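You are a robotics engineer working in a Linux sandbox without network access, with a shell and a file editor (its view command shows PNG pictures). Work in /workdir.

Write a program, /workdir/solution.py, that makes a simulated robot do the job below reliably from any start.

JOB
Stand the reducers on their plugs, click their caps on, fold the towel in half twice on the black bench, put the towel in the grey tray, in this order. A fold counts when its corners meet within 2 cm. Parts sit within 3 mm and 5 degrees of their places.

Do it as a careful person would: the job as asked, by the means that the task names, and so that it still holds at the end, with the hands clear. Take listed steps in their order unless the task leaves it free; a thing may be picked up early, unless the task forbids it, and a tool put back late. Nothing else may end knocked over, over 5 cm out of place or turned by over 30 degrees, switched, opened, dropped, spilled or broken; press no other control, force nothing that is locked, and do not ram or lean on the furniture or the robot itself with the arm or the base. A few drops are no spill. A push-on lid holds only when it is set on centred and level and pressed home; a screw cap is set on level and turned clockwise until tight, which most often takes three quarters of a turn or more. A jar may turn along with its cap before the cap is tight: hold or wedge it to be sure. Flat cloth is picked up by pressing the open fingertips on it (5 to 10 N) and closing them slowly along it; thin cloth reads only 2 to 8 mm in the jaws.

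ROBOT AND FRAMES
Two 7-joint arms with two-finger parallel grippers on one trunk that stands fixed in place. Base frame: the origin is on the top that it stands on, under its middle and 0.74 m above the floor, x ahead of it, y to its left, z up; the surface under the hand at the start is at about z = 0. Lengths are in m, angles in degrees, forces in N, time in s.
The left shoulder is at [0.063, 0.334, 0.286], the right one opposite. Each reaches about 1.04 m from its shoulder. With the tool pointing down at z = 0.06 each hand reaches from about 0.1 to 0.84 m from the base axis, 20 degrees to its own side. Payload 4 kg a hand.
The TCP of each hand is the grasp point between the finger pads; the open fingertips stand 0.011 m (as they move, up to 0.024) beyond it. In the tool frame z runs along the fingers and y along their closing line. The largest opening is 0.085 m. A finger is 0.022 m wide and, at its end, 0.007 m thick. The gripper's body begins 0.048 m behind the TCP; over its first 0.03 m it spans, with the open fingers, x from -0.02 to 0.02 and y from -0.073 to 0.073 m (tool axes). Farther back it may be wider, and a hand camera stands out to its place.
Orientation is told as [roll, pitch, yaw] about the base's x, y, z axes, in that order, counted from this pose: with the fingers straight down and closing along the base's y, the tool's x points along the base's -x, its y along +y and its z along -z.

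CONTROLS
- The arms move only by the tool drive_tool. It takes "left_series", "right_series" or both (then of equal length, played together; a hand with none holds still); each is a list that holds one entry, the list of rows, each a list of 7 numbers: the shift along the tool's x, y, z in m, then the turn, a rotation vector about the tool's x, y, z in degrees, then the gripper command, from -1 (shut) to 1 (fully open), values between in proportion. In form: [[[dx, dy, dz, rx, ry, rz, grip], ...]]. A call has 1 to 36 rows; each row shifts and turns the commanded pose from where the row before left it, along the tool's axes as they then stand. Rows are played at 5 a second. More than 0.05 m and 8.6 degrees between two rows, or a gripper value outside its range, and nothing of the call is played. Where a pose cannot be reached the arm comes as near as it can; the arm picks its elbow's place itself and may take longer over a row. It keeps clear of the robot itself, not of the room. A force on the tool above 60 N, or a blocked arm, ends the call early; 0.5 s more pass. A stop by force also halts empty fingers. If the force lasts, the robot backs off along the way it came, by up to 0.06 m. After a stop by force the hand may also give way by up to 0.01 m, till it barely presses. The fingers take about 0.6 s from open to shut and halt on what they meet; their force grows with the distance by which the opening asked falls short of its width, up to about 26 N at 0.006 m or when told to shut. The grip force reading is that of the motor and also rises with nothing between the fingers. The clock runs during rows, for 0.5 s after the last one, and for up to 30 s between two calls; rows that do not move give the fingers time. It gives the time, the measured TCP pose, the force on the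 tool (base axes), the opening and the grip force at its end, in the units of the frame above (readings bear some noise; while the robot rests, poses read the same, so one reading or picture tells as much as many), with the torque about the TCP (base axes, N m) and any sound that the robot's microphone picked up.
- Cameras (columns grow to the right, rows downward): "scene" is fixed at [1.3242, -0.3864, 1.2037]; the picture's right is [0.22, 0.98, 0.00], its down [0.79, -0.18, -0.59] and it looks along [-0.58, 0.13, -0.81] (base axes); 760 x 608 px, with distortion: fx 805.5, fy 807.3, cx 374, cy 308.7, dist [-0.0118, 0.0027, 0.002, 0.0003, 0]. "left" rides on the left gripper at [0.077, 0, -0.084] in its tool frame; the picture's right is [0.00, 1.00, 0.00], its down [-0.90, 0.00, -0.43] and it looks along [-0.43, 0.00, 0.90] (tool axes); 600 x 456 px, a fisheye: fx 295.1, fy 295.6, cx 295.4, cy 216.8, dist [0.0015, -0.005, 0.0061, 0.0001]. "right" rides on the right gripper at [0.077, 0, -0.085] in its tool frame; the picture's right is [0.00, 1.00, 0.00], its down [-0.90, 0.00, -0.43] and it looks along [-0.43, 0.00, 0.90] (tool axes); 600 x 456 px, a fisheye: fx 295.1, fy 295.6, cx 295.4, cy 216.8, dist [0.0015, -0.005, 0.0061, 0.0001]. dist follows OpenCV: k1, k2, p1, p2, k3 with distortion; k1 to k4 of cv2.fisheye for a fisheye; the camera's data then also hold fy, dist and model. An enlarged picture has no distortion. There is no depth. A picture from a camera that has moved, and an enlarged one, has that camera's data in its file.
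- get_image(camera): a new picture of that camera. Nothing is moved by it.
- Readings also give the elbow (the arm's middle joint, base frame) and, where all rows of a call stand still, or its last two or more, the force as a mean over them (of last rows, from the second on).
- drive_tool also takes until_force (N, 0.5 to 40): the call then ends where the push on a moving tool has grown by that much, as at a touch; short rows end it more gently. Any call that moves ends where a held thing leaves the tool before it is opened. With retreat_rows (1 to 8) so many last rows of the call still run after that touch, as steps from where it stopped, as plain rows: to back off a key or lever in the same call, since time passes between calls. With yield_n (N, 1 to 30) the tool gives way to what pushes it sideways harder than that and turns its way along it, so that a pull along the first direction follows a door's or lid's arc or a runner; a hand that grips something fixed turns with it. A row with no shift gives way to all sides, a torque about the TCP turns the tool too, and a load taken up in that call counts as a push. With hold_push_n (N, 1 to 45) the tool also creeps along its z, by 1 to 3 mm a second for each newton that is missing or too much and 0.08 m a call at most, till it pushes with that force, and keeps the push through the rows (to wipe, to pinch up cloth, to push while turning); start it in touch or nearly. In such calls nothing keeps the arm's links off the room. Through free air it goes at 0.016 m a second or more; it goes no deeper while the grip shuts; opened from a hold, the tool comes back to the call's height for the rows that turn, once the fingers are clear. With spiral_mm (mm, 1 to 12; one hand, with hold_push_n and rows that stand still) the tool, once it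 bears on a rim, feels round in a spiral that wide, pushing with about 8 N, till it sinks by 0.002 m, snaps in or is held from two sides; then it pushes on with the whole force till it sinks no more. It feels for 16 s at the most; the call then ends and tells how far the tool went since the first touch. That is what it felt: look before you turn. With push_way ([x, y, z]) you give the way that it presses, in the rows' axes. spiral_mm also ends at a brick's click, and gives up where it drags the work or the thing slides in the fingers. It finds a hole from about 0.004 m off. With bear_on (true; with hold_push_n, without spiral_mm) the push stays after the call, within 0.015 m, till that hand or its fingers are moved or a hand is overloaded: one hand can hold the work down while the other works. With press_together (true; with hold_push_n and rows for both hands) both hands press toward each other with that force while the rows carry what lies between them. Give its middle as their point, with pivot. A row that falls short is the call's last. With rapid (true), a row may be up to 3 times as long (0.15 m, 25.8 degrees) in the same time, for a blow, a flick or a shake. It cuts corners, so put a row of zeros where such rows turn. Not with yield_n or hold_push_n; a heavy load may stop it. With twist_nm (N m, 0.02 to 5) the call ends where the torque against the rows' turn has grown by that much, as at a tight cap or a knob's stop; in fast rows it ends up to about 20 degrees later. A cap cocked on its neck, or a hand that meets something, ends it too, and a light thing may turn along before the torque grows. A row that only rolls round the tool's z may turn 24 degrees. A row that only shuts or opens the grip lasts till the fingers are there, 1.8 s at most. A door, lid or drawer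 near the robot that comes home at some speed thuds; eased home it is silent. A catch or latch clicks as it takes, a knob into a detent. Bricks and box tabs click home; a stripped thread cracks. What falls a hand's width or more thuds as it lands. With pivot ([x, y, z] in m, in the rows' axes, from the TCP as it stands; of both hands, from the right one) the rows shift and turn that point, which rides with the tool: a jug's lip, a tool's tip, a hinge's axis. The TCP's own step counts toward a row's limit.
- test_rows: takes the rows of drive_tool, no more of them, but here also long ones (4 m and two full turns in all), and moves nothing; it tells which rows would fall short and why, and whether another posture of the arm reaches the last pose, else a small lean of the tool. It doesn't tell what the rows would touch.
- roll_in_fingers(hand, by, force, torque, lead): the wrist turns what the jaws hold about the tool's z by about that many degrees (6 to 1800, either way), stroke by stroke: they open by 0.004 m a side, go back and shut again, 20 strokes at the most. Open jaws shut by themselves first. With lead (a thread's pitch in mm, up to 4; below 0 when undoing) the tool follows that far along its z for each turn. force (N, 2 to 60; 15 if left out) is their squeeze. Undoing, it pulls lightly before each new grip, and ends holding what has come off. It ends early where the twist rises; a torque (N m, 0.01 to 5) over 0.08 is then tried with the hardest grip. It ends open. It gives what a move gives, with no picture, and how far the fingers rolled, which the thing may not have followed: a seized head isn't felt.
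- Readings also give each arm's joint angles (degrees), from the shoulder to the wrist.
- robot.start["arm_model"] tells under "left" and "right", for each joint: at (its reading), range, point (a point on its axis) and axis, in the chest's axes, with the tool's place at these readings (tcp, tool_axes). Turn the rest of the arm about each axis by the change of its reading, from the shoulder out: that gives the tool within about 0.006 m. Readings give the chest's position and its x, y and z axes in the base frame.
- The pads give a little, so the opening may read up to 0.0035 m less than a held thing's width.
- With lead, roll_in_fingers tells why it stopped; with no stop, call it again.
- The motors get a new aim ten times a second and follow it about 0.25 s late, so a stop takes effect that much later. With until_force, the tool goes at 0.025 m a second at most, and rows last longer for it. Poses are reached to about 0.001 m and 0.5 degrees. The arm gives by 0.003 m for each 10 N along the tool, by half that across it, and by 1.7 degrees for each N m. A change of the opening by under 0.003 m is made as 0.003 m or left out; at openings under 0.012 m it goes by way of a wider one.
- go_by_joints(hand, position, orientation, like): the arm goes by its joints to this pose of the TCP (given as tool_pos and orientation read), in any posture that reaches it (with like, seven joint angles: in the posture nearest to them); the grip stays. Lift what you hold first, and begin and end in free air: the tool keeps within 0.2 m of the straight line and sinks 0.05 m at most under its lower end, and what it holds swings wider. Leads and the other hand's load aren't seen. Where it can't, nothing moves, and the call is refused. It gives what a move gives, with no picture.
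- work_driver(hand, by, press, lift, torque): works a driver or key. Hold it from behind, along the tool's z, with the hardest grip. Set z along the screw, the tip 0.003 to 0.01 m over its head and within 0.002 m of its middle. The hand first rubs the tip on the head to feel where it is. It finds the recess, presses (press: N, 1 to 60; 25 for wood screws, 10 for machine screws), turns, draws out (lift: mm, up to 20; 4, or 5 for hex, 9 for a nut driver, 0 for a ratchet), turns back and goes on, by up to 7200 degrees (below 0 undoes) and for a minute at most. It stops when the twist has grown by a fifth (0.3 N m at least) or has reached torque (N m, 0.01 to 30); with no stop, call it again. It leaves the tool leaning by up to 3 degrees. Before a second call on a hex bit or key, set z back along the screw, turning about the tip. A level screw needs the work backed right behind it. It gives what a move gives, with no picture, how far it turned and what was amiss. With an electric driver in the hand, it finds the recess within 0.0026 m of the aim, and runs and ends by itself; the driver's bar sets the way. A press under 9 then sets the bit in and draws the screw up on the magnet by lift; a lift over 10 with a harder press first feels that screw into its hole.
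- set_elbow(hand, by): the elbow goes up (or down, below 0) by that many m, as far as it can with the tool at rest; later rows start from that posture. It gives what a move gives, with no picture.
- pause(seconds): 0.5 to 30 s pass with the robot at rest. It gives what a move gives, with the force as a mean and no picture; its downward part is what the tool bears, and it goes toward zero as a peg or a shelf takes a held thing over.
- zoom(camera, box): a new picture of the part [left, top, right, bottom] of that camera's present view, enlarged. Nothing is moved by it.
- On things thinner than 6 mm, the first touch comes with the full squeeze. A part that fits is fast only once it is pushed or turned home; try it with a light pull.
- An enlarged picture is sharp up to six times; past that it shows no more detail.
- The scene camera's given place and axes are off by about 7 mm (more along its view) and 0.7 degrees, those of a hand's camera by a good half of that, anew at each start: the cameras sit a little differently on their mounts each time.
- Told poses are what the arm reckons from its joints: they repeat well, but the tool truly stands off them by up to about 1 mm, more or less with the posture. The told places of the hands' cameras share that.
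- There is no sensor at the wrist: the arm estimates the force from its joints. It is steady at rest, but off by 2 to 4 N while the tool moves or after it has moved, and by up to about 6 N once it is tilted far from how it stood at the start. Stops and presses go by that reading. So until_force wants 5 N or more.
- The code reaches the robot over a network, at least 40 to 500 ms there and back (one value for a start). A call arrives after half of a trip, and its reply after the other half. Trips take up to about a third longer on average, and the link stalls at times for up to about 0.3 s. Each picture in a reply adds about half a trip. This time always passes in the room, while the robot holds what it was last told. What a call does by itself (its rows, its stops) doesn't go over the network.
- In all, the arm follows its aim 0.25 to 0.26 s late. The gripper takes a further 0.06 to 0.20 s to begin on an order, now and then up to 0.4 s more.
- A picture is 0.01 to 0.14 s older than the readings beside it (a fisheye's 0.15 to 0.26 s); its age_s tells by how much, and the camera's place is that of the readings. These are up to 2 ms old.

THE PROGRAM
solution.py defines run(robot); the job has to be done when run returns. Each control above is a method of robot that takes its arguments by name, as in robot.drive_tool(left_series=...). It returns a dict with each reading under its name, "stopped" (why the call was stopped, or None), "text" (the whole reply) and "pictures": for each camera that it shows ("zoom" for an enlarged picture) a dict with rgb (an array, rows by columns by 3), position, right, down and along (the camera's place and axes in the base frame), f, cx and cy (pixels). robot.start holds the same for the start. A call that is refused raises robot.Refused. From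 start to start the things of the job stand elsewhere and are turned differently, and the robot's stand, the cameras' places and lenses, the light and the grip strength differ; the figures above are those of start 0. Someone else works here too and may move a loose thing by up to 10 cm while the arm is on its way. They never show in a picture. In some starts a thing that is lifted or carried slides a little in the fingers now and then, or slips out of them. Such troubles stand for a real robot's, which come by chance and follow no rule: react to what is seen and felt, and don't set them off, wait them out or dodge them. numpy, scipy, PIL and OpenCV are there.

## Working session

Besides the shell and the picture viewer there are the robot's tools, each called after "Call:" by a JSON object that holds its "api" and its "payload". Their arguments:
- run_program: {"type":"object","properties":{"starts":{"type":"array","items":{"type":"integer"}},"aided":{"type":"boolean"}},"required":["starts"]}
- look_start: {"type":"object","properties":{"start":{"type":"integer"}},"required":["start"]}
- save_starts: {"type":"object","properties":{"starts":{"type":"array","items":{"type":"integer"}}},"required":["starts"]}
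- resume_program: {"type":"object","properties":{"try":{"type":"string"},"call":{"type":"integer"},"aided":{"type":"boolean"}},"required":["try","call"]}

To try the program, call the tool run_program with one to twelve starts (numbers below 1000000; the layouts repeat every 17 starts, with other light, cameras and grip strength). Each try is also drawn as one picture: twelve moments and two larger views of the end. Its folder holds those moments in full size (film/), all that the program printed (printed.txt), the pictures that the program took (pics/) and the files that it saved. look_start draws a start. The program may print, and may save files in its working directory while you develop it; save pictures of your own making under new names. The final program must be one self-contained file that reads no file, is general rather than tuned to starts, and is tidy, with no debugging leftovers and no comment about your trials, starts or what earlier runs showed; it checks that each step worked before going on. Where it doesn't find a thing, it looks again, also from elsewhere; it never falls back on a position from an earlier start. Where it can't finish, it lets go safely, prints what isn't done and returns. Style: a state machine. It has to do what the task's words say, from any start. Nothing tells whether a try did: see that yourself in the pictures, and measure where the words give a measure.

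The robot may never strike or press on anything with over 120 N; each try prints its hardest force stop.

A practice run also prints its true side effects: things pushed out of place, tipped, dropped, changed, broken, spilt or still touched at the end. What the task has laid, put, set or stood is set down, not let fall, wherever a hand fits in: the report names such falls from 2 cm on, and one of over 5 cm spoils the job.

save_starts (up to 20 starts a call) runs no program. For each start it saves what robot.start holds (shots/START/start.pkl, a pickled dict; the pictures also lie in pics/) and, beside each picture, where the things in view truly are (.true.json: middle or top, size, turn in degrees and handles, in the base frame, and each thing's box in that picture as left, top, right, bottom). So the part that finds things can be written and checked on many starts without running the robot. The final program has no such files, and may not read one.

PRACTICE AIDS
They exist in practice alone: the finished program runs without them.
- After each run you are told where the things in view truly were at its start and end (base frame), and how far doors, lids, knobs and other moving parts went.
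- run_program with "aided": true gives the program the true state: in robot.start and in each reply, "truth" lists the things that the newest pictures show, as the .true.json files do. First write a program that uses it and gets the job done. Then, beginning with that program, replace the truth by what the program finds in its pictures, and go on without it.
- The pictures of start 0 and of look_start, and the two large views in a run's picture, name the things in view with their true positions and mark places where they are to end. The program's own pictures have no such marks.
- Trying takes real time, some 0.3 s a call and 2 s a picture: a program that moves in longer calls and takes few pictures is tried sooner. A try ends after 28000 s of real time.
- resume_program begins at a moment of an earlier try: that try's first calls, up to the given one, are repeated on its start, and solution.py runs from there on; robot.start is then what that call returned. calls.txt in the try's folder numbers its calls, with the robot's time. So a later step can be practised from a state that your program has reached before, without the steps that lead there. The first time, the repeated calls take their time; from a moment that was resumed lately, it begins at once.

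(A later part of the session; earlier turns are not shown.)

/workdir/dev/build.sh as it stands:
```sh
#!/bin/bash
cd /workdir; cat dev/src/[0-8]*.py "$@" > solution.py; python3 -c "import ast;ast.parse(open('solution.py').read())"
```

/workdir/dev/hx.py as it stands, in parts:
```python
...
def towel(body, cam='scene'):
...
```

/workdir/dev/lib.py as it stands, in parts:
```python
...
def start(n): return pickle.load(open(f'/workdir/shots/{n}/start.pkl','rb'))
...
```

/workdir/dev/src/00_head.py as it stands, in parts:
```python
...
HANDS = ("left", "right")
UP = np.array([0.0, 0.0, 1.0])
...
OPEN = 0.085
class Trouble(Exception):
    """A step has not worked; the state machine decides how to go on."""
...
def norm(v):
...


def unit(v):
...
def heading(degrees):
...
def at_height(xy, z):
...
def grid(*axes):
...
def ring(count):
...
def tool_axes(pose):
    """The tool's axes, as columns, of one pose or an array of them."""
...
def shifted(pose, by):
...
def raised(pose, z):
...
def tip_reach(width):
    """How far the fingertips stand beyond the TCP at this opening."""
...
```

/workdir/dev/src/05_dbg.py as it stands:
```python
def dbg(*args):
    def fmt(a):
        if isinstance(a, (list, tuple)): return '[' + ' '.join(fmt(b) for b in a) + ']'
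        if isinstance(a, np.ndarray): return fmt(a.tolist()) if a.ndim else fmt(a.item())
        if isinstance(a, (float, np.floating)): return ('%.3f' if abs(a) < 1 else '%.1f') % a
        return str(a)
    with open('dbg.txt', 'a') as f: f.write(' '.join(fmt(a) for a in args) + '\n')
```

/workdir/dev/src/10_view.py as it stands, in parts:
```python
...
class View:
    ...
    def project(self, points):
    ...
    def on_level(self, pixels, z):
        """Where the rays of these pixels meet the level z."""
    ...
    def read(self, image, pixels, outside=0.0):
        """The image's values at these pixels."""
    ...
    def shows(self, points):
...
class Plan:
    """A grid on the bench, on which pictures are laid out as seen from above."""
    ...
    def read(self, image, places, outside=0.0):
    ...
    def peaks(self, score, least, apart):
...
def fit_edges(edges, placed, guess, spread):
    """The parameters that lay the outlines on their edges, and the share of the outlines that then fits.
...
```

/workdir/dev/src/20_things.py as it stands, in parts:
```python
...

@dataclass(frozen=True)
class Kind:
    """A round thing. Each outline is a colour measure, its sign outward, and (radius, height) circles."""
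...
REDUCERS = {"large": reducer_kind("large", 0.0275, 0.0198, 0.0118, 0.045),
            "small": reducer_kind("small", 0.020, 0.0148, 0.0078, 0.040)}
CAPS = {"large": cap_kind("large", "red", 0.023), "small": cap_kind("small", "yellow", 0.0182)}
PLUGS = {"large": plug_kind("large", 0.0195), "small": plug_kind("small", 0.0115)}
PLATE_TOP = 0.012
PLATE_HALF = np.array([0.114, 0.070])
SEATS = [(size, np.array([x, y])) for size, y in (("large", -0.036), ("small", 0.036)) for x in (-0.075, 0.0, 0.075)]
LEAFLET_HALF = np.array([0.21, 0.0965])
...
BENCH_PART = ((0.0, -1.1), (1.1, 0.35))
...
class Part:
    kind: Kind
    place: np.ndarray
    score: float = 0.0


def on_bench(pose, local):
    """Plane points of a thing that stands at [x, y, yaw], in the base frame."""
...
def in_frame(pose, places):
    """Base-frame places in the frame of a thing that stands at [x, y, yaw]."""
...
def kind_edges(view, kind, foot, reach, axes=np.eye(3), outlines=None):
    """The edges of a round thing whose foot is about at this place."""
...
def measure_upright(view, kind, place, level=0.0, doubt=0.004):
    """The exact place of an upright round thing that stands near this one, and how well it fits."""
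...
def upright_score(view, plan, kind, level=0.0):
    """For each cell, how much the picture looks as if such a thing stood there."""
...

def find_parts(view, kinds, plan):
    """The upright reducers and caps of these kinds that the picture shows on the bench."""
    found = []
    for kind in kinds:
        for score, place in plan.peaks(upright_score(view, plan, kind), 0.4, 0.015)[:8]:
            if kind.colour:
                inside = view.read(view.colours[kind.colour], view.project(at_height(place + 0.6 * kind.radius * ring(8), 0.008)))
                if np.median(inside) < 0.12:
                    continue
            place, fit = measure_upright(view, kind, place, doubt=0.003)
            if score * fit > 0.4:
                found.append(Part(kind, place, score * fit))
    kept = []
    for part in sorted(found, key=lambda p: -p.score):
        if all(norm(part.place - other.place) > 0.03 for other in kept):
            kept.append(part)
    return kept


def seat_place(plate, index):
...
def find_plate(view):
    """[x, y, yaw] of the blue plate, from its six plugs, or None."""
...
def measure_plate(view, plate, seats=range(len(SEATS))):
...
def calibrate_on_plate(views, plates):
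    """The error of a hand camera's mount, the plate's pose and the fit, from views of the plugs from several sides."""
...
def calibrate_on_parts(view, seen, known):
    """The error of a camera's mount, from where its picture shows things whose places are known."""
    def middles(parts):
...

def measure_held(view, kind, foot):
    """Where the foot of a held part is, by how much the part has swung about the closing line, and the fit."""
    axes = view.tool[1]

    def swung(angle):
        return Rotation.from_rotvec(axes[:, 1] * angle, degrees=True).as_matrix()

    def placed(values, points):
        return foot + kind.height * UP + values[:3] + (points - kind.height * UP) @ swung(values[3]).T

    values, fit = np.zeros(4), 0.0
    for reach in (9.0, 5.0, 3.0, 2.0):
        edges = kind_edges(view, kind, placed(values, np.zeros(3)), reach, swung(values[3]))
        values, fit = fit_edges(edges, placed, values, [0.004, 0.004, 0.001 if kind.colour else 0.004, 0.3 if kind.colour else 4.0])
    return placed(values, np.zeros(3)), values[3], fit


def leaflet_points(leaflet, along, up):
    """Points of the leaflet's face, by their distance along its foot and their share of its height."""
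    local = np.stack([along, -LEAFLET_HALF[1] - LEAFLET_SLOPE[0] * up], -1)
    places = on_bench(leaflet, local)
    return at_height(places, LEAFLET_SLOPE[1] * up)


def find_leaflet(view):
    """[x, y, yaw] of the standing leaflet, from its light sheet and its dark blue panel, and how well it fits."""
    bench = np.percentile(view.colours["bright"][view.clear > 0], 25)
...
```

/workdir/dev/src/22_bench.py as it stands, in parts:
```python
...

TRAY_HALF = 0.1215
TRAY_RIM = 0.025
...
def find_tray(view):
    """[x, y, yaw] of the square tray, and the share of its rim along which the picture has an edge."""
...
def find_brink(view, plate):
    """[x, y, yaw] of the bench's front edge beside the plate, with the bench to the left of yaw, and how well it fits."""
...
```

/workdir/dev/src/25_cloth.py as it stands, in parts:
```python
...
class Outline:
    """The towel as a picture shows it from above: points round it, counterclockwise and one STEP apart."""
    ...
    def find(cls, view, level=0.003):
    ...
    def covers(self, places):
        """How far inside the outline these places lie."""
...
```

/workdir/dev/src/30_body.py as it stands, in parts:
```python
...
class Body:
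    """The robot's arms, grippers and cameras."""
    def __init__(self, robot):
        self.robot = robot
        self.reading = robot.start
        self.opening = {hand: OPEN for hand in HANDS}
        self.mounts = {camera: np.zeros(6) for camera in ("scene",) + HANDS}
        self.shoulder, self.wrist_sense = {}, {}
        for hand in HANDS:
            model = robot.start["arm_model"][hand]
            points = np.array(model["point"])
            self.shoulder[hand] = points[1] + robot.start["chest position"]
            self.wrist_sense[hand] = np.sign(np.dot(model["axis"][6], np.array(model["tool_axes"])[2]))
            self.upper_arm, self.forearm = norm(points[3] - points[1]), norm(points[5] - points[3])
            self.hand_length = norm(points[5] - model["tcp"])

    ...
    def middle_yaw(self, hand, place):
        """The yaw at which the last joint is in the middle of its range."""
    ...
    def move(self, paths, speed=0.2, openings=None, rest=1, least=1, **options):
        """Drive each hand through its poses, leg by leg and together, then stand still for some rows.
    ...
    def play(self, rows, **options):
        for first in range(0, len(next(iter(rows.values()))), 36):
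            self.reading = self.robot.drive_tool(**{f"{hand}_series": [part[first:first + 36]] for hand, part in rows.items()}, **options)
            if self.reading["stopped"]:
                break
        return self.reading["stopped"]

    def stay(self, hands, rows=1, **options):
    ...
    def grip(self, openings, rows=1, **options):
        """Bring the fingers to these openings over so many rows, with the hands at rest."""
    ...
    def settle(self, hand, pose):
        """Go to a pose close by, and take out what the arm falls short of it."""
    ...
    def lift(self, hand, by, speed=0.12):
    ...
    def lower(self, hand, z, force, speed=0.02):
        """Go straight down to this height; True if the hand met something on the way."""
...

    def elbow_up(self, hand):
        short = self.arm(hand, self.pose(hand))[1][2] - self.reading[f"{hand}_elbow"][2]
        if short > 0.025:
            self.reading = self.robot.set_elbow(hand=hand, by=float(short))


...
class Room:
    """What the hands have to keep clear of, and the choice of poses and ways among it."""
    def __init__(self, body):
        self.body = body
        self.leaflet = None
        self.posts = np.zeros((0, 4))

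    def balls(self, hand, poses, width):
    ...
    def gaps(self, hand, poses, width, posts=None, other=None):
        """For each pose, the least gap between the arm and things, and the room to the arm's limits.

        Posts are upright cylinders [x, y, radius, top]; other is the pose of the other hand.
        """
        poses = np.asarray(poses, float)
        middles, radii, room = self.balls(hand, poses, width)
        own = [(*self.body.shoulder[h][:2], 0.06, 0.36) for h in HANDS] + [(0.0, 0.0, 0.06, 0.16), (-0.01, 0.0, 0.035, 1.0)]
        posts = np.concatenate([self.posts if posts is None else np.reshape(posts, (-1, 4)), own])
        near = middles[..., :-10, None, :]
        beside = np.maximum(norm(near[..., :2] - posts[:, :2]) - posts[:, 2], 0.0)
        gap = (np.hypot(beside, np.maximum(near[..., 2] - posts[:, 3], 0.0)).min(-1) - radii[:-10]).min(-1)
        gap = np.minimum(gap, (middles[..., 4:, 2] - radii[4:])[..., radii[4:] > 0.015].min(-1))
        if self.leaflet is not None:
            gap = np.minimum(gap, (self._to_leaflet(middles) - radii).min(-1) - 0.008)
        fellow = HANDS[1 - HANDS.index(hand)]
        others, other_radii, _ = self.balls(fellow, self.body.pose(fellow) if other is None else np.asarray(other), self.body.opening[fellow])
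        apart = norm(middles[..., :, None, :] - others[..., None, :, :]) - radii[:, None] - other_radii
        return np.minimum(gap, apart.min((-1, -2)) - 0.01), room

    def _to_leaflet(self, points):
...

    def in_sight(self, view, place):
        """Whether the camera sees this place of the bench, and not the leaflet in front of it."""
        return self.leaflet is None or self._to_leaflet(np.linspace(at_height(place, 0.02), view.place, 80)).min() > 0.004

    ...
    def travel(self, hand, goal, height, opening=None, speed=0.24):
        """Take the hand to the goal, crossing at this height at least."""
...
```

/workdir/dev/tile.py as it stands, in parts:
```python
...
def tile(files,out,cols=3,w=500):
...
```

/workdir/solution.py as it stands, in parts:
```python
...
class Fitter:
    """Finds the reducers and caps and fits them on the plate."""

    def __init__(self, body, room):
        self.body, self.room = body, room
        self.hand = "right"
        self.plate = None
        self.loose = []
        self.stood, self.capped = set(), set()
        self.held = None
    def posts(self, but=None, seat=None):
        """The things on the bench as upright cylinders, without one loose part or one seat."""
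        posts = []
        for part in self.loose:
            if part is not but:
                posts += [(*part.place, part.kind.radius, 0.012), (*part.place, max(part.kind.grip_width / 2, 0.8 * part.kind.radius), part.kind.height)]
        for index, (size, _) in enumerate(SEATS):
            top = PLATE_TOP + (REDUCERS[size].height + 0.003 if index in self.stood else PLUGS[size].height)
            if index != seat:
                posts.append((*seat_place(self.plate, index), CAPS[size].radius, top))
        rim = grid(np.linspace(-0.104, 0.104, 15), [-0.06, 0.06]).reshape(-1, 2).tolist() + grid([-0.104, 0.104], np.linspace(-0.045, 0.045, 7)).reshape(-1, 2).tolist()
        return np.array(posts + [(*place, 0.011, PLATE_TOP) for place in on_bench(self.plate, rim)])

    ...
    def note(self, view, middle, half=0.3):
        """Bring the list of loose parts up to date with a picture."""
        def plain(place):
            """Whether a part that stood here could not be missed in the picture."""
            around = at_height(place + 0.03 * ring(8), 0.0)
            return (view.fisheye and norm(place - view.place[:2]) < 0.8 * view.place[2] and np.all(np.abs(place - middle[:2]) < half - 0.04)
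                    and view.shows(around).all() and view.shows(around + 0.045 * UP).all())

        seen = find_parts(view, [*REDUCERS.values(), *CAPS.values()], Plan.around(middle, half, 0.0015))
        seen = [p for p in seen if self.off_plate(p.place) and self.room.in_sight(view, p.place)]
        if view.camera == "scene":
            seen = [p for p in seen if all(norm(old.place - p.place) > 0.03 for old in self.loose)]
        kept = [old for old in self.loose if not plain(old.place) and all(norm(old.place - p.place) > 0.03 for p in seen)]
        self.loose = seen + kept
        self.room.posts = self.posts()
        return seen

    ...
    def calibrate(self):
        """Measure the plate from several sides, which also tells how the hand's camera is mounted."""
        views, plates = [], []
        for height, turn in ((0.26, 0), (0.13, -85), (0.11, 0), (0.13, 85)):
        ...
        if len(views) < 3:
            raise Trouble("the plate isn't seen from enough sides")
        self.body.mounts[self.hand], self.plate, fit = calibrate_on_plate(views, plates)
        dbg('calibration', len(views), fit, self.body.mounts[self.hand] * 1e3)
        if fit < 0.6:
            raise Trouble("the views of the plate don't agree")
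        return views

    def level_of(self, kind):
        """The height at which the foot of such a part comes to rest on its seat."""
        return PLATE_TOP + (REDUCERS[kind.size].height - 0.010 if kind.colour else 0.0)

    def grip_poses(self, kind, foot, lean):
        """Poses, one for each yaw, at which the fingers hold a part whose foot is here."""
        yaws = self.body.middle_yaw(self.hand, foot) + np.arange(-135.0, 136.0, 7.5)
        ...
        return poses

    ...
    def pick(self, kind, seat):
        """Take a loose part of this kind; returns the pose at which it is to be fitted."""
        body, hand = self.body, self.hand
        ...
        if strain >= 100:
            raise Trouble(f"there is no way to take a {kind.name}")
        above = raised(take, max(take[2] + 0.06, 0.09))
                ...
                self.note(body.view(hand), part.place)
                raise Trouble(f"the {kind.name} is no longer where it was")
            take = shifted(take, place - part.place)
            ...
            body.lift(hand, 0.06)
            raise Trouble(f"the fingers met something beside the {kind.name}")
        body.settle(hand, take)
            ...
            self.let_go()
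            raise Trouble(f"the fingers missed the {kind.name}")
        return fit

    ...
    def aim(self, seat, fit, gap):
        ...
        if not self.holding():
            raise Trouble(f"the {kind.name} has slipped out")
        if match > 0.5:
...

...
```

```bash
cd /workdir; python3 - <<'E'
import re
p='dev/src/20_things.py'; s=open(p).read()
s=s.replace('''    place: np.ndarray
    score: float = 0.0
''','''    place: np.ndarray
    score: float = 0.0
    level: float = 0.0
''')
a=s.index('def measure_held'); b=s.index('def leaflet_points')
s=s[:a]+'''def measure_held(view, kind, foot):
    """Where the foot of a held part is, by how much the part has swung about the closing line, and the fit."""
    axes = view.tool[1]
    spread = [0.003, 0.003, 0.001 if kind.colour else 0.002, 4.0]

    def swung(angle):
        return Rotation.from_rotvec(axes[:, 1] * angle, degrees=True).as_matrix()

    def placed(values, points):
        return foot + kind.height * UP + values[:3] + (points - kind.height * UP) @ swung(values[3]).T

    def refine(values):
        fit = 0.0
        for reach in (6.0, 4.0, 2.5, 2.0):
            edges = kind_edges(view, kind, placed(values, np.zeros(3)), reach, swung(values[3]))
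            values, fit = fit_edges(edges, placed, values, spread)
        return values, fit

    values, fit = refine(np.zeros(4))
    if fit < 0.72:
        slides = [0.004 * axes[:, 0], -0.004 * axes[:, 0], -0.005 * UP, -0.01 * UP]
        values, fit = max([(values, fit)] + [refine(np.r_[slide, 0.0]) for slide in slides], key=lambda f: f[1] - 12 * norm(f[0][:3]))
    return placed(values, np.zeros(3)), values[3], fit


'''+s[b:]
s=s.replace('''def find_parts(view, kinds, plan):
    """The upright reducers and caps of these kinds that the picture shows on the bench."""
    found = []
    for kind in kinds:
        for score, place in plan.peaks(upright_score(view, plan, kind), 0.4, 0.015)[:8]:
            if kind.colour:
                inside = view.read(view.colours[kind.colour], view.project(at_height(place + 0.6 * kind.radius * ring(8), 0.008)))
                if np.median(inside) < 0.12:
                    continue
            place, fit = measure_upright(view, kind, place, doubt=0.003)
            if score * fit > 0.4:
                found.append(Part(kind, place, score * fit))
''','''def find_parts(view, plan, level=0.0):
    """The upright reducers and caps that the picture shows on this level."""
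    found = []
    for kind in (*REDUCERS.values(), *CAPS.values()):
        for score, place in plan.peaks(upright_score(view, plan, kind, level), 0.4, 0.015)[:8]:
            if kind.colour:
                inside = view.read(view.colours[kind.colour], view.project(at_height(place + 0.6 * kind.radius * ring(8), level + 0.008)))
                if np.median(inside) < 0.12:
                    continue
            place, fit = measure_upright(view, kind, place, level, doubt=0.003)
            if score * fit > 0.4:
                found.append(Part(kind, place, score * fit, level))
''')
s=s.replace('''@dataclass
class Part:''','''@dataclass(eq=False)
class Part:''')
open(p,'w').write(s)

p='dev/src/30_body.py'; s=open(p).read()
s=s.replace('''        self.opening = {hand: OPEN for hand in HANDS}
''','''        self.sounds = ""
        self.opening = {hand: OPEN for hand in HANDS}
''')
s=s.replace('''            if self.reading["stopped"]:
                break
        return''','''            self.sounds += f" {self.reading.get('heard') or ''}"
            if self.reading["stopped"]:
                break
        return''')
s=s.replace('''    def elbow_up(self, hand):''','''    def push_down(self, hand, force, rows, **options):
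        """Bear down with this force, wherever the fingers point."""
        return self.stay([hand], rows, hold_push_n=force, push_way=[float(v) for v in -self.axes(hand)[2]], **options)

    def elbow_up(self, hand):''')
s=s.replace('''        self.leaflet = None
        self.posts = np.zeros((0, 4))
''','''        self.plate = self.leaflet = self.tray = self.brink = None
        self.posts = np.zeros((0, 4))
''')
s=s.replace('''        if self.leaflet is not None:
            gap = np.minimum(gap, (self._to_leaflet(middles) - radii).min(-1) - 0.008)
''','''        if self.leaflet is not None:
            gap = np.minimum(gap, (self._to_leaflet(middles) - radii).min(-1) - 0.008)
        if self.tray is not None:
            beside = np.abs(np.abs(in_frame(self.tray, middles)).max(-1) - TRAY_HALF)
            gap = np.minimum(gap, (np.hypot(beside, np.maximum(middles[..., 2] - TRAY_RIM, 0.0)) - radii).min(-1))
''')
s+='''
    def look_pose(self, hand, target, height, turn=0.0):
        """An easy pose, about this much turned from the wrist's middle, whose camera looks at the target."""
        yaws = self.body.middle_yaw(hand, target) + turn + np.arange(-45.0, 46.0, 15.0)
        options = grid(yaws, np.arange(-30.0, 41.0, 10.0), [0.0, 0.04, 0.08]).reshape(-1, 3)
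        poses = np.c_[np.tile(at_height(target, height), (len(options), 1)), options[:, :2], np.zeros(len(options))]
        poses[:, :2] -= heading(options[:, 0] + 180) * (0.1 * height - 0.03) + unit(target[:2] - self.body.shoulder[hand][:2]) * options[:, 2:]
        strain = self.strain(hand, poses, OPEN, rise=0.0) + np.abs(options[:, 1]) / 10 + 20 * options[:, 2] + np.abs(options[:, 0] - yaws[3]) / 20
        return poses[strain.argmin()]

    def look(self, hand, target, height, turn=0.0):
        self.travel(hand, self.look_pose(hand, target, height, turn), height, OPEN)
        return self.body.view(hand)

    def park(self, hand):
        """Take the hand out of the way, to its own side."""
        place = self.body.shoulder[hand][:2] + 0.31 * heading(5.0 if hand == "left" else -25.0)
        self.travel(hand, np.r_[place, 0.34, self.body.middle_yaw(hand, place), 0.0, 0.0], 0.2, OPEN)
'''
open(p,'w').write(s)
E
cat > dev/src/40_fit.py <<'E'


# ---------------------------------------------------------------- reducers and caps

CARRY_HEIGHT = 0.074
FINGER_PLAY = 0.024
BARE, STOOD, COVERED, CLICKED = range(4)


class Fitter:
    """Finds the reducers and caps and fits them on the plate."""

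    def __init__(self, body, room):
        self.body, self.room = body, room
        self.hand = "right"
        self.loose = []
        self.heap = []
        self.seats = [BARE] * len(SEATS)
        self.held = None

    # ------------------------------------------------------------ what stands where

    def posts(self, but=None, seat=None):
        """The things on the bench as upright cylinders, without one loose part or one seat."""
        posts = []
        for part in self.loose:
            if part is not but:
                kind = part.kind
                posts += [(*part.place, kind.radius, part.level + 0.012),
                          (*part.place, max(kind.grip_width / 2, 0.8 * kind.radius), part.level + kind.height)]
        for index, (size, _) in enumerate(SEATS):
            top = PLATE_TOP + (REDUCERS[size].height + 0.003 if self.seats[index] else PLUGS[size].height)
            if index != seat:
                posts.append((*seat_place(self.room.plate, index), CAPS[size].radius, top))
        if but is None or not but.level:
            rim = [*grid(np.linspace(-0.104, 0.104, 15), [-0.06, 0.06]).reshape(-1, 2),
                   *grid([-0.104, 0.104], np.linspace(-0.045, 0.045, 7)).reshape(-1, 2)]
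            posts += [(*place, 0.011, PLATE_TOP) for place in on_bench(self.room.plate, rim)]
        return posts

    def update_room(self):
        self.room.posts = np.array(self.posts() + self.heap)

    def note_heap(self, view):
        """Keep the hand off the crumpled towel."""
        outline = Outline.find(view, 0.015)
        if outline is not None:
            places = Plan(outline.points.min(0), outline.points.max(0), 0.025).places.reshape(-1, 2)
            self.heap = [(*place, 0.014, min(0.01 + 1.3 * depth, 0.08)) for place, depth in zip(places, outline.covers(places)) if depth > 0.006]

    def note(self, view, middle, half=0.3):
        """Bring the list of loose parts up to date with a picture."""
        def plain(part):
            """Whether a part that stood here could not be missed in the picture."""
            around = at_height(part.place + 0.03 * ring(8), 0.0)
            return (view.fisheye and not part.level and norm(part.place - view.place[:2]) < 0.8 * view.place[2]
                    and np.all(np.abs(part.place - middle[:2]) < half - 0.04) and view.shows(around).all() and view.shows(around + 0.045 * UP).all())

        seen = [part for part in find_parts(view, Plan.around(middle, half, 0.0015))
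                if np.any(np.abs(in_frame(self.room.plate, part.place)) > PLATE_HALF + 0.008)
                and self.room.in_sight(view, part.place) and not self.behind_plate(view, part)]
        if view.camera == "scene":
            seen = [part for part in seen if all(norm(old.place - part.place) > 0.03 for old in self.loose)]
        self.loose = seen + [old for old in self.loose if not plain(old) and all(norm(old.place - part.place) > 0.03 for part in seen)]
        self.update_room()

    def behind_plate(self, view, part):
        """Whether what looks like this loose part is one that has been fitted on the plate."""
        pixel = view.project(at_height(part.place, part.kind.height))
        top = view.on_level(pixel, self.level_of(part.kind) + part.kind.height)
        return any(state and norm(seat_place(self.room.plate, seat) - top) < 0.018 for seat, state in enumerate(self.seats))

    def forget(self, place):
        self.loose = [part for part in self.loose if norm(part.place - place) > 0.012]
        self.update_room()

    def level_of(self, kind):
        """The height at which the foot of such a part comes to rest on its seat."""
        return PLATE_TOP + (REDUCERS[kind.size].height - 0.009 if kind.colour else 0.0)

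    def is_seated(self, view, kind, seat):
        goal = seat_place(self.room.plate, seat)
        place, match = measure_upright(view, kind, goal, self.level_of(kind), doubt=0.003)
        dbg('  seated?', kind.name, seat, (place - goal) * 1e3, match)
        return match > 0.5 and norm(place - goal) < 0.003

    def read_seats(self, view):
        """Correct the seats' states where the picture plainly tells otherwise."""
        for seat, (size, _) in enumerate(SEATS):
            if self.is_seated(view, CAPS[size], seat):
                self.seats[seat] = max(self.seats[seat], COVERED)
            elif self.is_seated(view, REDUCERS[size], seat):
                self.seats[seat] = STOOD
            elif self.is_seated(view, PLUGS[size], seat):
                self.seats[seat] = BARE
        self.update_room()

    def calibrate(self):
        """Measure the plate from several sides, which also tells how the hand's camera is mounted."""
        room, views, plates = self.room, [], []
        for height, turn in ((0.26, 0), (0.13, -85), (0.11, 0), (0.13, 85)):
            view = room.look(self.hand, room.plate[:2], height, turn)
            plate = find_plate(view)
            if plate is not None:
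                room.plate = measure_plate(view, plate)[0]
                views.append(view)
                plates.append(room.plate)
        if len(views) < 3:
            raise Trouble("the plate isn't seen from enough sides")
        self.body.mounts[self.hand], room.plate, fit = calibrate_on_plate(views, plates)
        dbg('calibration', len(views), fit, self.body.mounts[self.hand] * 1e3)
        if fit < 0.6:
            raise Trouble("the views of the plate don't agree")
        return views

    def search(self, kind):
        """Look along the bench until a part of this kind is seen."""
        room = self.room
        for spot in ((0.0, 0.14), (-0.25, 0.12), (0.2, 0.12), (-0.45, 0.12), (-0.3, -0.05), (0.3, 0.0)):
            place = on_bench(room.plate, spot)
            self.note(room.look(self.hand, place, 0.2), place, 0.35)
            if any(part.kind == kind for part in self.loose):
                return
        self.note(self.body.view("scene"), room.plate, 0.7)
        if not any(part.kind == kind for part in self.loose):
            raise Trouble(f"no {kind.name} is to be seen")

    # ------------------------------------------------------------ taking a part

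    def grip_poses(self, kind, foot, lean):
        """Poses, one for each yaw, at which the fingers hold a part whose foot is here."""
        yaws = self.body.middle_yaw(self.hand, foot) + np.arange(-135.0, 136.0, 7.5)
        poses = np.c_[np.tile(foot, (len(yaws), 1)), yaws, np.full(len(yaws), lean), np.zeros(len(yaws))]
        tilt = np.radians(abs(lean))
        tips = foot[2] + kind.grip_height + (0.011 if kind.colour else 0.004) * np.sin(tilt)
        above_tips = (kind.height - kind.grip_height) * (0.5 if kind.colour else 0.8)
        poses[:, :3] = at_height(foot, tips + above_tips) - tool_axes(poses)[..., 2] * (tip_reach(kind.grip_width) - above_tips / np.cos(tilt))
        return poses

    def choose(self, part, seat, heap):
        """The strain and the poses at which to take the part and to fit it; they share their lean."""
        kind, width = part.kind, part.kind.grip_width + FINGER_PLAY
        best = None
        for lean in (0, 6, -6, 12, -12, 18, -18, 24, -24, 30, -30, 36, -36, 42, 48):
            if best and best[0] < abs(lean) / 3:
                break
            takes = self.grip_poses(kind, at_height(part.place, part.level), lean)
            fits = self.grip_poses(kind, at_height(seat_place(self.room.plate, seat), self.level_of(kind)), lean)
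            strain = (self.room.strain(self.hand, takes, width, self.posts(but=part) + heap, rise=0.09)[:, None]
                      + self.room.strain(self.hand, fits, width - 0.008, self.posts(but=part, seat=seat))
                      + np.abs(takes[:, None, 3] - fits[:, 3]) / 150 + abs(lean) / 3)
            take, fit = np.unravel_index(strain.argmin(), strain.shape)
            if best is None or strain.min() < best[0]:
                best = strain.min(), takes[take], fits[fit]
        return best

    def pick(self, kind, seat):
        """Take a loose part of this kind; returns the pose at which it is to be fitted."""
        body, hand = self.body, self.hand
        for heap in (self.heap, []):
            options = [(*self.choose(part, seat, heap), part) for part in self.loose if part.kind == kind]
            strain, take, fit, part = min(options, key=lambda o: o[0] + 3 * norm(o[3].place - self.room.plate[:2]))
            if strain < 100:
                break
        else:
            self.forget(part.place)
            raise Trouble(f"there is no way to take a {kind.name}")
        over = take[2] + kind.height - kind.grip_height + 0.012
        self.room.travel(hand, raised(take, max(take[2] + 0.06, 0.09)), CARRY_HEIGHT + 0.025, kind.grip_width + FINGER_PLAY)
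        place = part.place
        for close in (False, True):
            if close:
                body.settle(hand, raised(take, over))
            view = body.view(hand)
            found, match = measure_upright(view, kind, place, part.level, doubt=0.006)
            dbg('look', kind.name, found, (found - place) * 1e3, match, take, strain)
            if match < 0.55 or norm(found - place) > 0.012:
                self.forget(part.place)
                self.note(self.room.look(hand, place, 0.17), place)
                raise Trouble(f"the {kind.name} is no longer where it was")
            if not close:
                self.note(view, place, 0.15)
            take, place = shifted(take, found - place), found
        body.settle(hand, raised(take, over))
        if body.lower(hand, take[2], 12.0, speed=0.025) and body.place(hand)[2] > take[2] + 0.003:
            body.lift(hand, 0.06)
            raise Trouble(f"the fingers met something beside the {kind.name}")
        body.settle(hand, take)
        body.grip({hand: kind.grip_width - 0.012}, rows=3, rest=2)
        self.forget(place)
        self.held = kind, (at_height(place, part.level) - body.place(hand)) @ body.axes(hand)
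        if not self.holding():
            self.let_go()
            raise Trouble(f"the fingers missed the {kind.name}")
        return fit

    def holding(self):
        return self.held is not None and abs(self.body.width(self.hand) - self.held[0].grip_width + 0.001) < 0.005

    def foot(self):
        return self.body.place(self.hand) + self.body.axes(self.hand) @ self.held[1]

    def let_go(self, rise=0.045):
        kind, self.held = self.held[0], None
        self.body.grip({self.hand: kind.grip_width + FINGER_PLAY - 0.008}, rows=2)
        self.body.lift(self.hand, rise)

    # ------------------------------------------------------------ fitting it

    def with_foot_at(self, pose, place):
        pose = pose.copy()
        pose[:3] = place - tool_axes(pose) @ self.held[1]
        return pose

    def carry(self, pose, place, height):
        """Take the held part over this place, with its foot at this height."""
        crossing = self.with_foot_at(pose, at_height(place, CARRY_HEIGHT))[2]
        self.room.travel(self.hand, self.with_foot_at(pose, at_height(place, height)), crossing, speed=0.2)

    def aim(self, pose, place, height):
        """See how the part sits in the fingers, and bring it upright and exactly over the place."""
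        body, hand, kind = self.body, self.hand, self.held[0]
        foot, swing, match = measure_held(body.view(hand), kind, self.foot())
        dbg('held', (foot - self.foot()) * 1e3, swing, match, body.width(hand) * 1e3)
        if not self.holding():
            raise Trouble(f"the {kind.name} has slipped out")
        pose = pose.copy()
        if match > 0.5:
            self.held = kind, (foot - body.place(hand)) @ body.axes(hand)
            if abs(swing) > 3.0:
                pose[4] = body.pose(hand)[4] - swing
        body.settle(hand, self.with_foot_at(pose, at_height(place, height)))

    def set_down(self, level):
        """Lower the held part until it bears; returns how far above this level it has stopped."""
        body, hand = self.body, self.hand
        body.lower(hand, body.place(hand)[2] - self.foot()[2] + level + 0.003, 12.0, speed=0.02)
        body.push_down(hand, 7.0, 3)
        dbg('down', (self.foot()[2] - level) * 1e3, body.force(hand))
        return self.foot()[2] - level

    def fit(self, seat, pose):
        """Set the held part on its seat, let it go and see that it is there."""
        body, hand, kind = self.body, self.hand, self.held[0]
        place, level = seat_place(self.room.plate, seat), self.level_of(kind)
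        body.sounds = ""
        self.carry(pose, place, level + 0.03)
        for _ in range(2):
            self.aim(pose, place, level + 0.016)
            if self.set_down(level) > 0.005:
                body.push_down(hand, 9.0, 4, spiral_mm=4.0)
                dbg('spiral', (self.foot()[2] - level) * 1e3, body.reading['stopped'])
            if self.holding() and self.foot()[2] - level < 0.005:
                break
            body.lift(hand, 0.022)
        else:
            raise Trouble(f"the {kind.name} doesn't go on its seat")
        self.let_go()
        if not self.is_seated(body.view(hand), kind, seat) and not self.is_seated(self.room.look(hand, place, 0.14), kind, seat):
            raise Trouble(f"the {kind.name} isn't on its seat")
        self.seats[seat] = STOOD if not kind.colour else CLICKED if "snap" in body.sounds else COVERED
        self.update_room()

    def click(self, seat):
        """Press the middle of a cap with the shut fingertips until it snaps."""
        body, hand, kind = self.body, self.hand, CAPS[SEATS[seat][0]]
        top = at_height(seat_place(self.room.plate, seat), self.level_of(kind) + kind.height)
        poses = np.c_[np.zeros((57, 3)), grid(body.middle_yaw(hand, top) + np.arange(-135.0, 136.0, 15.0), [0.0, 8.0, -8.0], [0.0]).reshape(-1, 3)]
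        poses[:, :3] = top + 0.008 * UP - tool_axes(poses)[..., 2] * tip_reach(0.0)
        strain = self.room.strain(hand, poses, 0.0, self.posts(seat=seat)) + np.abs(poses[:, 4]) + np.abs(poses[:, 3] - body.pose(hand)[3]) / 30
        pose = poses[strain.argmin()]
        self.room.travel(hand, pose, pose[2] + 0.012, 0.0, speed=0.12)
        body.sounds = ""
        for force in (32.0, 42.0):
            body.push_down(hand, 8.0, 3)
            z = body.place(hand)[2]
            body.push_down(hand, force, 5)
            dbg('press', force, (z - pose[2] + 0.008) * 1e3, (body.place(hand) - pose[:3] + 0.008 * UP) * 1e3, body.force(hand), body.sounds)
            body.move({hand: shifted(pose, [0, 0, 0.012])}, speed=0.1)
            if "snap" in body.sounds:
                self.seats[seat] = CLICKED
                return
        raise Trouble(f"the {kind.name} doesn't click")

    def put_aside(self):
        """Set the held part on a free place of the bench."""
        kind, pose = self.held[0], self.body.pose(self.hand)
        places = on_bench(self.room.plate, grid(np.arange(-0.35, 0.2, 0.025), np.arange(-0.05, 0.2, 0.025)).reshape(-1, 2))
        places = places[np.all(norm(places[:, None] - self.room.posts[:, :2]) - self.room.posts[:, 2] > 0.055, 1) & (self.room.clearance(places) > 0.05)]
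        poses = np.array([self.with_foot_at(pose, place) for place in at_height(places, 0.0)])
        place = places[np.argmin(self.room.strain(self.hand, poses, kind.grip_width + FINGER_PLAY) + 10 * norm(places - pose[:2]))]
        self.carry(pose, place, 0.02)
        self.set_down(0.0)
        self.let_go()
        self.loose.append(Part(kind, place))
        self.update_room()
E
python3 - <<'E'
p='/workdir/dev/src/30_body.py'; s=open(p).read()
s=s.replace('''    def in_sight(self, view, place):''','''    def clearance(self, places, overhang=0.0):
        """How far these places of the bench are from the things that stay on it, and from its edges."""
        def outside(pose, half):
            beyond = np.abs(in_frame(pose, places)) - half
            return norm(np.maximum(beyond, 0.0)) + np.minimum(beyond.max(-1), 0.0)

        feet = [*(self.body.shoulder[hand][:2] for hand in HANDS), np.zeros(2)]
        gaps = [norm(places - foot) - 0.055 for foot in feet]
        gaps += [outside(pose, half) for pose, half in ((self.plate, PLATE_HALF), (self.leaflet, LEAFLET_HALF), (self.tray, TRAY_HALF)) if pose is not None]
        if self.brink is not None:
            depth = in_frame(self.brink, places)[..., 1]
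            gaps += [depth + overhang, BENCH_DEPTH - depth]
        return np.min(gaps, 0)

    def in_sight(self, view, place):''')
open(p,'w').write(s)
p='/workdir/dev/src/22_bench.py'; s=open(p).read()
s=s.replace("TRAY_HALF = 0.1215","BENCH_DEPTH = 0.68\nTRAY_HALF = 0.1215")
open(p,'w').write(s)
E
cat > dev/src/80_job.py <<'E'


# ---------------------------------------------------------------- the state machine

class Job:
    """Each state is a method that returns the name of the next one."""
    FITTING = ("choose", "fetch", "fit", "click", "inspect")

    def __init__(self, robot):
        self.robot = robot
        self.body = Body(robot)
        self.room = Room(self.body)
        self.fitter = Fitter(self.body, self.room)
        self.troubles = {}
        self.seat = self.kind = self.fit_pose = None

    def run(self):
        state = "survey"
        while state != "done":
            dbg('== %s %.0f (%.0f)' % (state, self.body.reading['time'], dbg_clock()))
            try:
                state = getattr(self, state)()
            except Trouble as trouble:
                dbg('TROUBLE', state, trouble, self.body.reading['stopped'], self.body.sounds)
                stage = "fitting" if state in self.FITTING or state == "regain" else state
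                self.troubles[stage] = self.troubles.get(stage, 0) + 1
                if self.troubles[stage] > 6:
                    return
                state = "regain" if state in ("fit", "click", "regain") else "choose" if stage == "fitting" else state

    def survey(self):
        body, room, fitter = self.body, self.room, self.fitter
        scene, left = (body.view(camera, self.robot.start["pictures"][camera]) for camera in ("scene", "left"))
        room.plate = find_plate(scene)
        room.leaflet, _ = find_leaflet(scene)
        for hand in HANDS:
            body.elbow_up(hand)
        room.park("left")
        views = fitter.calibrate()
        leaflet, match = find_leaflet(views[0])
        dbg('leaflet', room.leaflet, leaflet, match)
        if match > 3:
            room.leaflet = leaflet
        fitter.note(views[0], room.plate, 0.45)
        patch = on_bench(room.plate, [-0.32, 0.1])
        view = room.look("right", patch, 0.28)
        fitter.note_heap(view)
        fitter.note(view, patch, 0.45)
        room.brink, match = find_brink(view, room.plate)
        dbg('brink', room.brink, match)
        for other in (scene, left):
            mount = calibrate_on_parts(other, find_parts(other, Plan(*BENCH_PART, 0.0015)), fitter.loose)
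            dbg(other.camera, mount * 1e3 if mount is not None else None)
            if mount is not None:
                body.mounts[other.camera] = mount
        fitter.note(scene.mount(body.mounts["scene"]), room.plate, 0.6)
        room.tray, match = find_tray(scene)
        dbg('tray', room.tray, match, find_tray(view))
        dbg(len(fitter.loose), [(p.kind.name, p.place) for p in fitter.loose])
        return "choose"

    def choose(self):
        seats = self.fitter.seats
        self.seat = next((seat for state in (BARE, COVERED, STOOD) for seat in range(len(SEATS)) if seats[seat] == state), None)
        if self.seat is None:
            return "inspect"
        self.kind = (CAPS if seats[self.seat] else REDUCERS)[SEATS[self.seat][0]]
        return "click" if seats[self.seat] == COVERED else "fetch"

    def fetch(self):
        if not any(part.kind == self.kind for part in self.fitter.loose):
            self.fitter.search(self.kind)
        self.fit_pose = self.fitter.pick(self.kind, self.seat)
        return "fit"

    def fit(self):
        self.fitter.fit(self.seat, self.fit_pose)
        return "choose"

    def click(self):
        self.fitter.click(self.seat)
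        return "choose"

    def regain(self):
        fitter = self.fitter
        if fitter.holding():
            fitter.put_aside()
        fitter.held = None
        place = self.body.place("right")[:2]
        fitter.note(self.room.look("right", place, 0.2), place)
        fitter.read_seats(self.room.look("right", self.room.plate[:2], 0.16))
        return "choose"

    def inspect(self):
        self.fitter.read_seats(self.room.look("right", self.room.plate[:2], 0.16))
        if min(self.fitter.seats) < CLICKED:
            raise Trouble("a part is no longer on its seat")
        self.room.look("right", on_bench(self.room.plate, [-0.34, 0.08]), 0.34)
        return "done"


def run(robot):
    Job(robot).run()
E
cat >> dev/src/05_dbg.py <<'E'


import time as _time
_T0 = _time.time()
def dbg_clock(): return _time.time() - _T0
E
./dev/build.sh
```

```text
(no output)
```

Call:
{"api": "run_program", "payload": {"starts": [3,16,13]}}

```text
start 3: the program ran to its end; ended at 371 s after 282 calls; force stops 0; side effects: none; picture: runs/042_start3/film.png
truly, at the start (base frame, m): large reducer middle [0.396, -0.897, 0.023], turned -111.0 degrees; large reducer middle [0.381, -0.7, 0.023], turned 53.0 degrees; large reducer middle [0.381, -0.6, 0.023], turned -117.0 degrees; small reducer middle [0.383, -0.493, 0.02], turned -81.0 degrees; small reducer middle [0.457, -0.688, 0.02], turned 83.0 degrees; small reducer middle [0.459, -0.463, 0.02], turned -87.0 degrees; red dust cap middle [0.474, -0.544, 0.006], turned 6.0 degrees; red dust cap middle [0.381, -0.794, 0.006], turned -37.0 degrees; red dust cap middle [0.186, -0.447, 0.006], turned -90.0 degrees; yellow dust cap middle [0.525, -0.701, 0.006], turned 49.0 degrees; yellow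 dust cap middle [0.435, -0.294, 0.006], turned 99.0 degrees; yellow dust cap middle [0.31, -0.49, 0.006], turned -26.0 degrees; towel middle [0.259, -0.266, 0.024], its own corners [[0.273, -0.362, 0.005], [0.185, -0.32, 0.001], [0.225, -0.287, 0.043], [0.323, -0.181, 0.001]], 23% lying open; black bench top [0.182, -0.35, 0.0], turned 90.0 degrees; towel tray top [0.271, 0.064, 0.004], turned 82.0 degrees; fittings leaflet middle [-0.006, -0.629, 0.133], turned 73.0 degrees
truly, at the end (base frame, m): large reducer middle [0.214, -0.675, 0.035], turned -109.0 degrees; large reducer middle [0.215, -0.6, 0.035], turned 28.0 degrees; large reducer middle [0.214, -0.751, 0.035], turned -125.0 degrees; small reducer middle [0.287, -0.675, 0.032], turned -104.0 degrees; small reducer middle [0.286, -0.601, 0.032], turned 83.0 degrees; small reducer middle [0.285, -0.75, 0.032], turned -82.0 degrees; red dust cap middle [0.214, -0.675, 0.054], turned 5.0 degrees; red dust cap middle [0.215, -0.6, 0.054], turned -41.0 degrees; red dust cap middle [0.214, -0.751, 0.054], turned -104.0 degrees; yellow dust cap middle [0.286, -0.601, 0.049], turned 51.0 degrees; yellow dust cap middle [0.287, -0.675, 0.049], turned 95.0 degrees; yellow dust cap middle [0.285, -0.75, 0.049], turned -27.0 degrees; towel middle [0.259, -0.266, 0.024], its own corners [[0.273, -0.362, 0.005], [0.185, -0.32, 0.001], [0.225, -0.287, 0.043], [0.323, -0.181, 0.001]], 23% lying open; black bench top [0.182, -0.35, 0.0], turned 90.0 degrees; towel tray top [0.271, 0.064, 0.004], turned 82.0 degrees

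start 16: the program ran to its end; ended at 420 s after 257 calls; force stops 0; side effects: none; picture: runs/042_start16/film.png
truly, at the start (base frame, m): large reducer middle [0.915, -0.415, 0.023], turned 113.0 degrees; large reducer middle [0.712, -0.352, 0.023], turned 41.0 degrees; large reducer middle [0.755, -0.267, 0.023], turned -131.0 degrees; small reducer middle [0.874, -0.313, 0.02], turned 153.0 degrees; small reducer middle [0.821, -0.226, 0.02], turned -88.0 degrees; small reducer middle [0.721, -0.135, 0.02], turned 121.0 degrees; red dust cap middle [0.677, -0.196, 0.006], turned -62.0 degrees; red dust cap middle [0.485, -0.305, 0.006], turned -17.0 degrees; red dust cap middle [0.58, -0.266, 0.006], turned 121.0 degrees; yellow dust cap middle [0.573, -0.166, 0.006], turned -16.0 degrees; yellow dust cap middle [0.632, -0.085, 0.006], turned -112.0 degrees; yellow dust cap middle [0.48, -0.012, 0.006], turned 82.0 degrees; towel middle [0.385, -0.14, 0.025], its own corners [[0.456, -0.205, 0.002], [0.378, -0.244, 0.001], [0.396, -0.186, 0.025], [0.366, -0.037, 0.001]], 24% lying open; black bench top [0.376, -0.26, 0.0], turned 135.0 degrees; towel tray top [0.218, 0.137, 0.004], turned 151.0 degrees; grey tray middle [0.218, 0.137, 0.013], turned 151.0 degrees
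truly, at the end (base frame, m): large reducer middle [0.682, -0.52, 0.035], turned 71.0 degrees; large reducer middle [0.576, -0.414, 0.035], turned 33.0 degrees; large reducer middle [0.629, -0.467, 0.035], turned -150.0 degrees; small reducer middle [0.732, -0.47, 0.032], turned 166.0 degrees; small reducer middle [0.68, -0.416, 0.032], turned -88.0 degrees; small reducer middle [0.627, -0.364, 0.032], turned 117.0 degrees; red dust cap middle [0.682, -0.52, 0.054], turned -61.0 degrees; red dust cap middle [0.576, -0.414, 0.054], turned -14.0 degrees; red dust cap middle [0.629, -0.467, 0.054], turned 139.0 degrees; yellow dust cap middle [0.627, -0.364, 0.049], turned -21.0 degrees; yellow dust cap middle [0.68, -0.416, 0.049], turned -114.0 degrees; yellow dust cap middle [0.732, -0.47, 0.049], turned 78.0 degrees; towel middle [0.385, -0.14, 0.025], its own corners [[0.456, -0.205, 0.002], [0.378, -0.244, 0.001], [0.396, -0.186, 0.025], [0.366, -0.037, 0.001]], 24% lying open; black bench top [0.376, -0.26, 0.0], turned 135.0 degrees; towel tray top [0.218, 0.137, 0.004], turned 151.0 degrees; grey tray middle [0.218, 0.137, 0.013], turned 151.0 degrees

start 13: the program ran to its end; ended at 420 s after 283 calls; force stops 0; side effects: none; picture: runs/042_start13/film.png
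truly, at the start (base frame, m): large reducer middle [0.842, -0.524, 0.023], turned 90.0 degrees; large reducer middle [0.721, -0.386, 0.023], turned 147.0 degrees; large reducer middle [0.656, -0.306, 0.023], turned -63.0 degrees; small reducer middle [0.776, -0.288, 0.02], turned -124.0 degrees; small reducer middle [0.767, -0.46, 0.02], turned 59.0 degrees; small reducer middle [0.494, -0.168, 0.02], turned -166.0 degrees; red dust cap middle [0.428, -0.035, 0.006], turned -162.0 degrees; red dust cap middle [0.564, -0.239, 0.006], turned -158.0 degrees; red dust cap middle [0.394, -0.358, 0.006], turned 83.0 degrees; yellow dust cap middle [0.632, -0.204, 0.006], turned 150.0 degrees; yellow dust cap middle [0.531, -0.038, 0.006], turned -85.0 degrees; yellow dust cap middle [0.475, -0.235, 0.006], turned 41.0 degrees; towel middle [0.29, -0.171, 0.022], its own corners [[0.358, -0.247, 0.006], [0.266, -0.261, 0.001], [0.274, -0.228, 0.034], [0.297, -0.058, 0.001]], 24% lying open; black bench top [0.305, -0.26, 0.0], turned 135.0 degrees; towel tray top [0.185, 0.146, 0.004], turned 133.0 degrees; fittings leaflet middle [0.356, -0.592, 0.133], turned 124.0 degrees
truly, at the end (base frame, m): large reducer middle [0.612, -0.521, 0.035], turned 76.0 degrees; large reducer middle [0.558, -0.467, 0.035], turned 144.0 degrees; large reducer middle [0.505, -0.414, 0.035], turned -61.0 degrees; small reducer middle [0.661, -0.469, 0.032], turned -125.0 degrees; small reducer middle [0.609, -0.417, 0.032], turned 68.0 degrees; small reducer middle [0.556, -0.363, 0.032], turned 177.0 degrees; red dust cap middle [0.612, -0.521, 0.054], turned -169.0 degrees; red dust cap middle [0.505, -0.414, 0.054], turned 173.0 degrees; red dust cap middle [0.558, -0.467, 0.054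], turned 63.0 degrees; yellow dust cap middle [0.609, -0.417, 0.049], turned 153.0 degrees; yellow dust cap middle [0.661, -0.469, 0.049], turned -86.0 degrees; yellow dust cap middle [0.556, -0.363, 0.049], turned 39.0 degrees; towel middle [0.29, -0.171, 0.022], its own corners [[0.358, -0.247, 0.006], [0.266, -0.261, 0.001], [0.274, -0.228, 0.034], [0.297, -0.058, 0.001]], 24% lying open; black bench top [0.305, -0.26, 0.0], turned 135.0 degrees; towel tray top [0.185, 0.146, 0.004], turned 133.0 degrees; grey tray middle [0.185, 0.146, 0.013], turned 133.0 degrees
```

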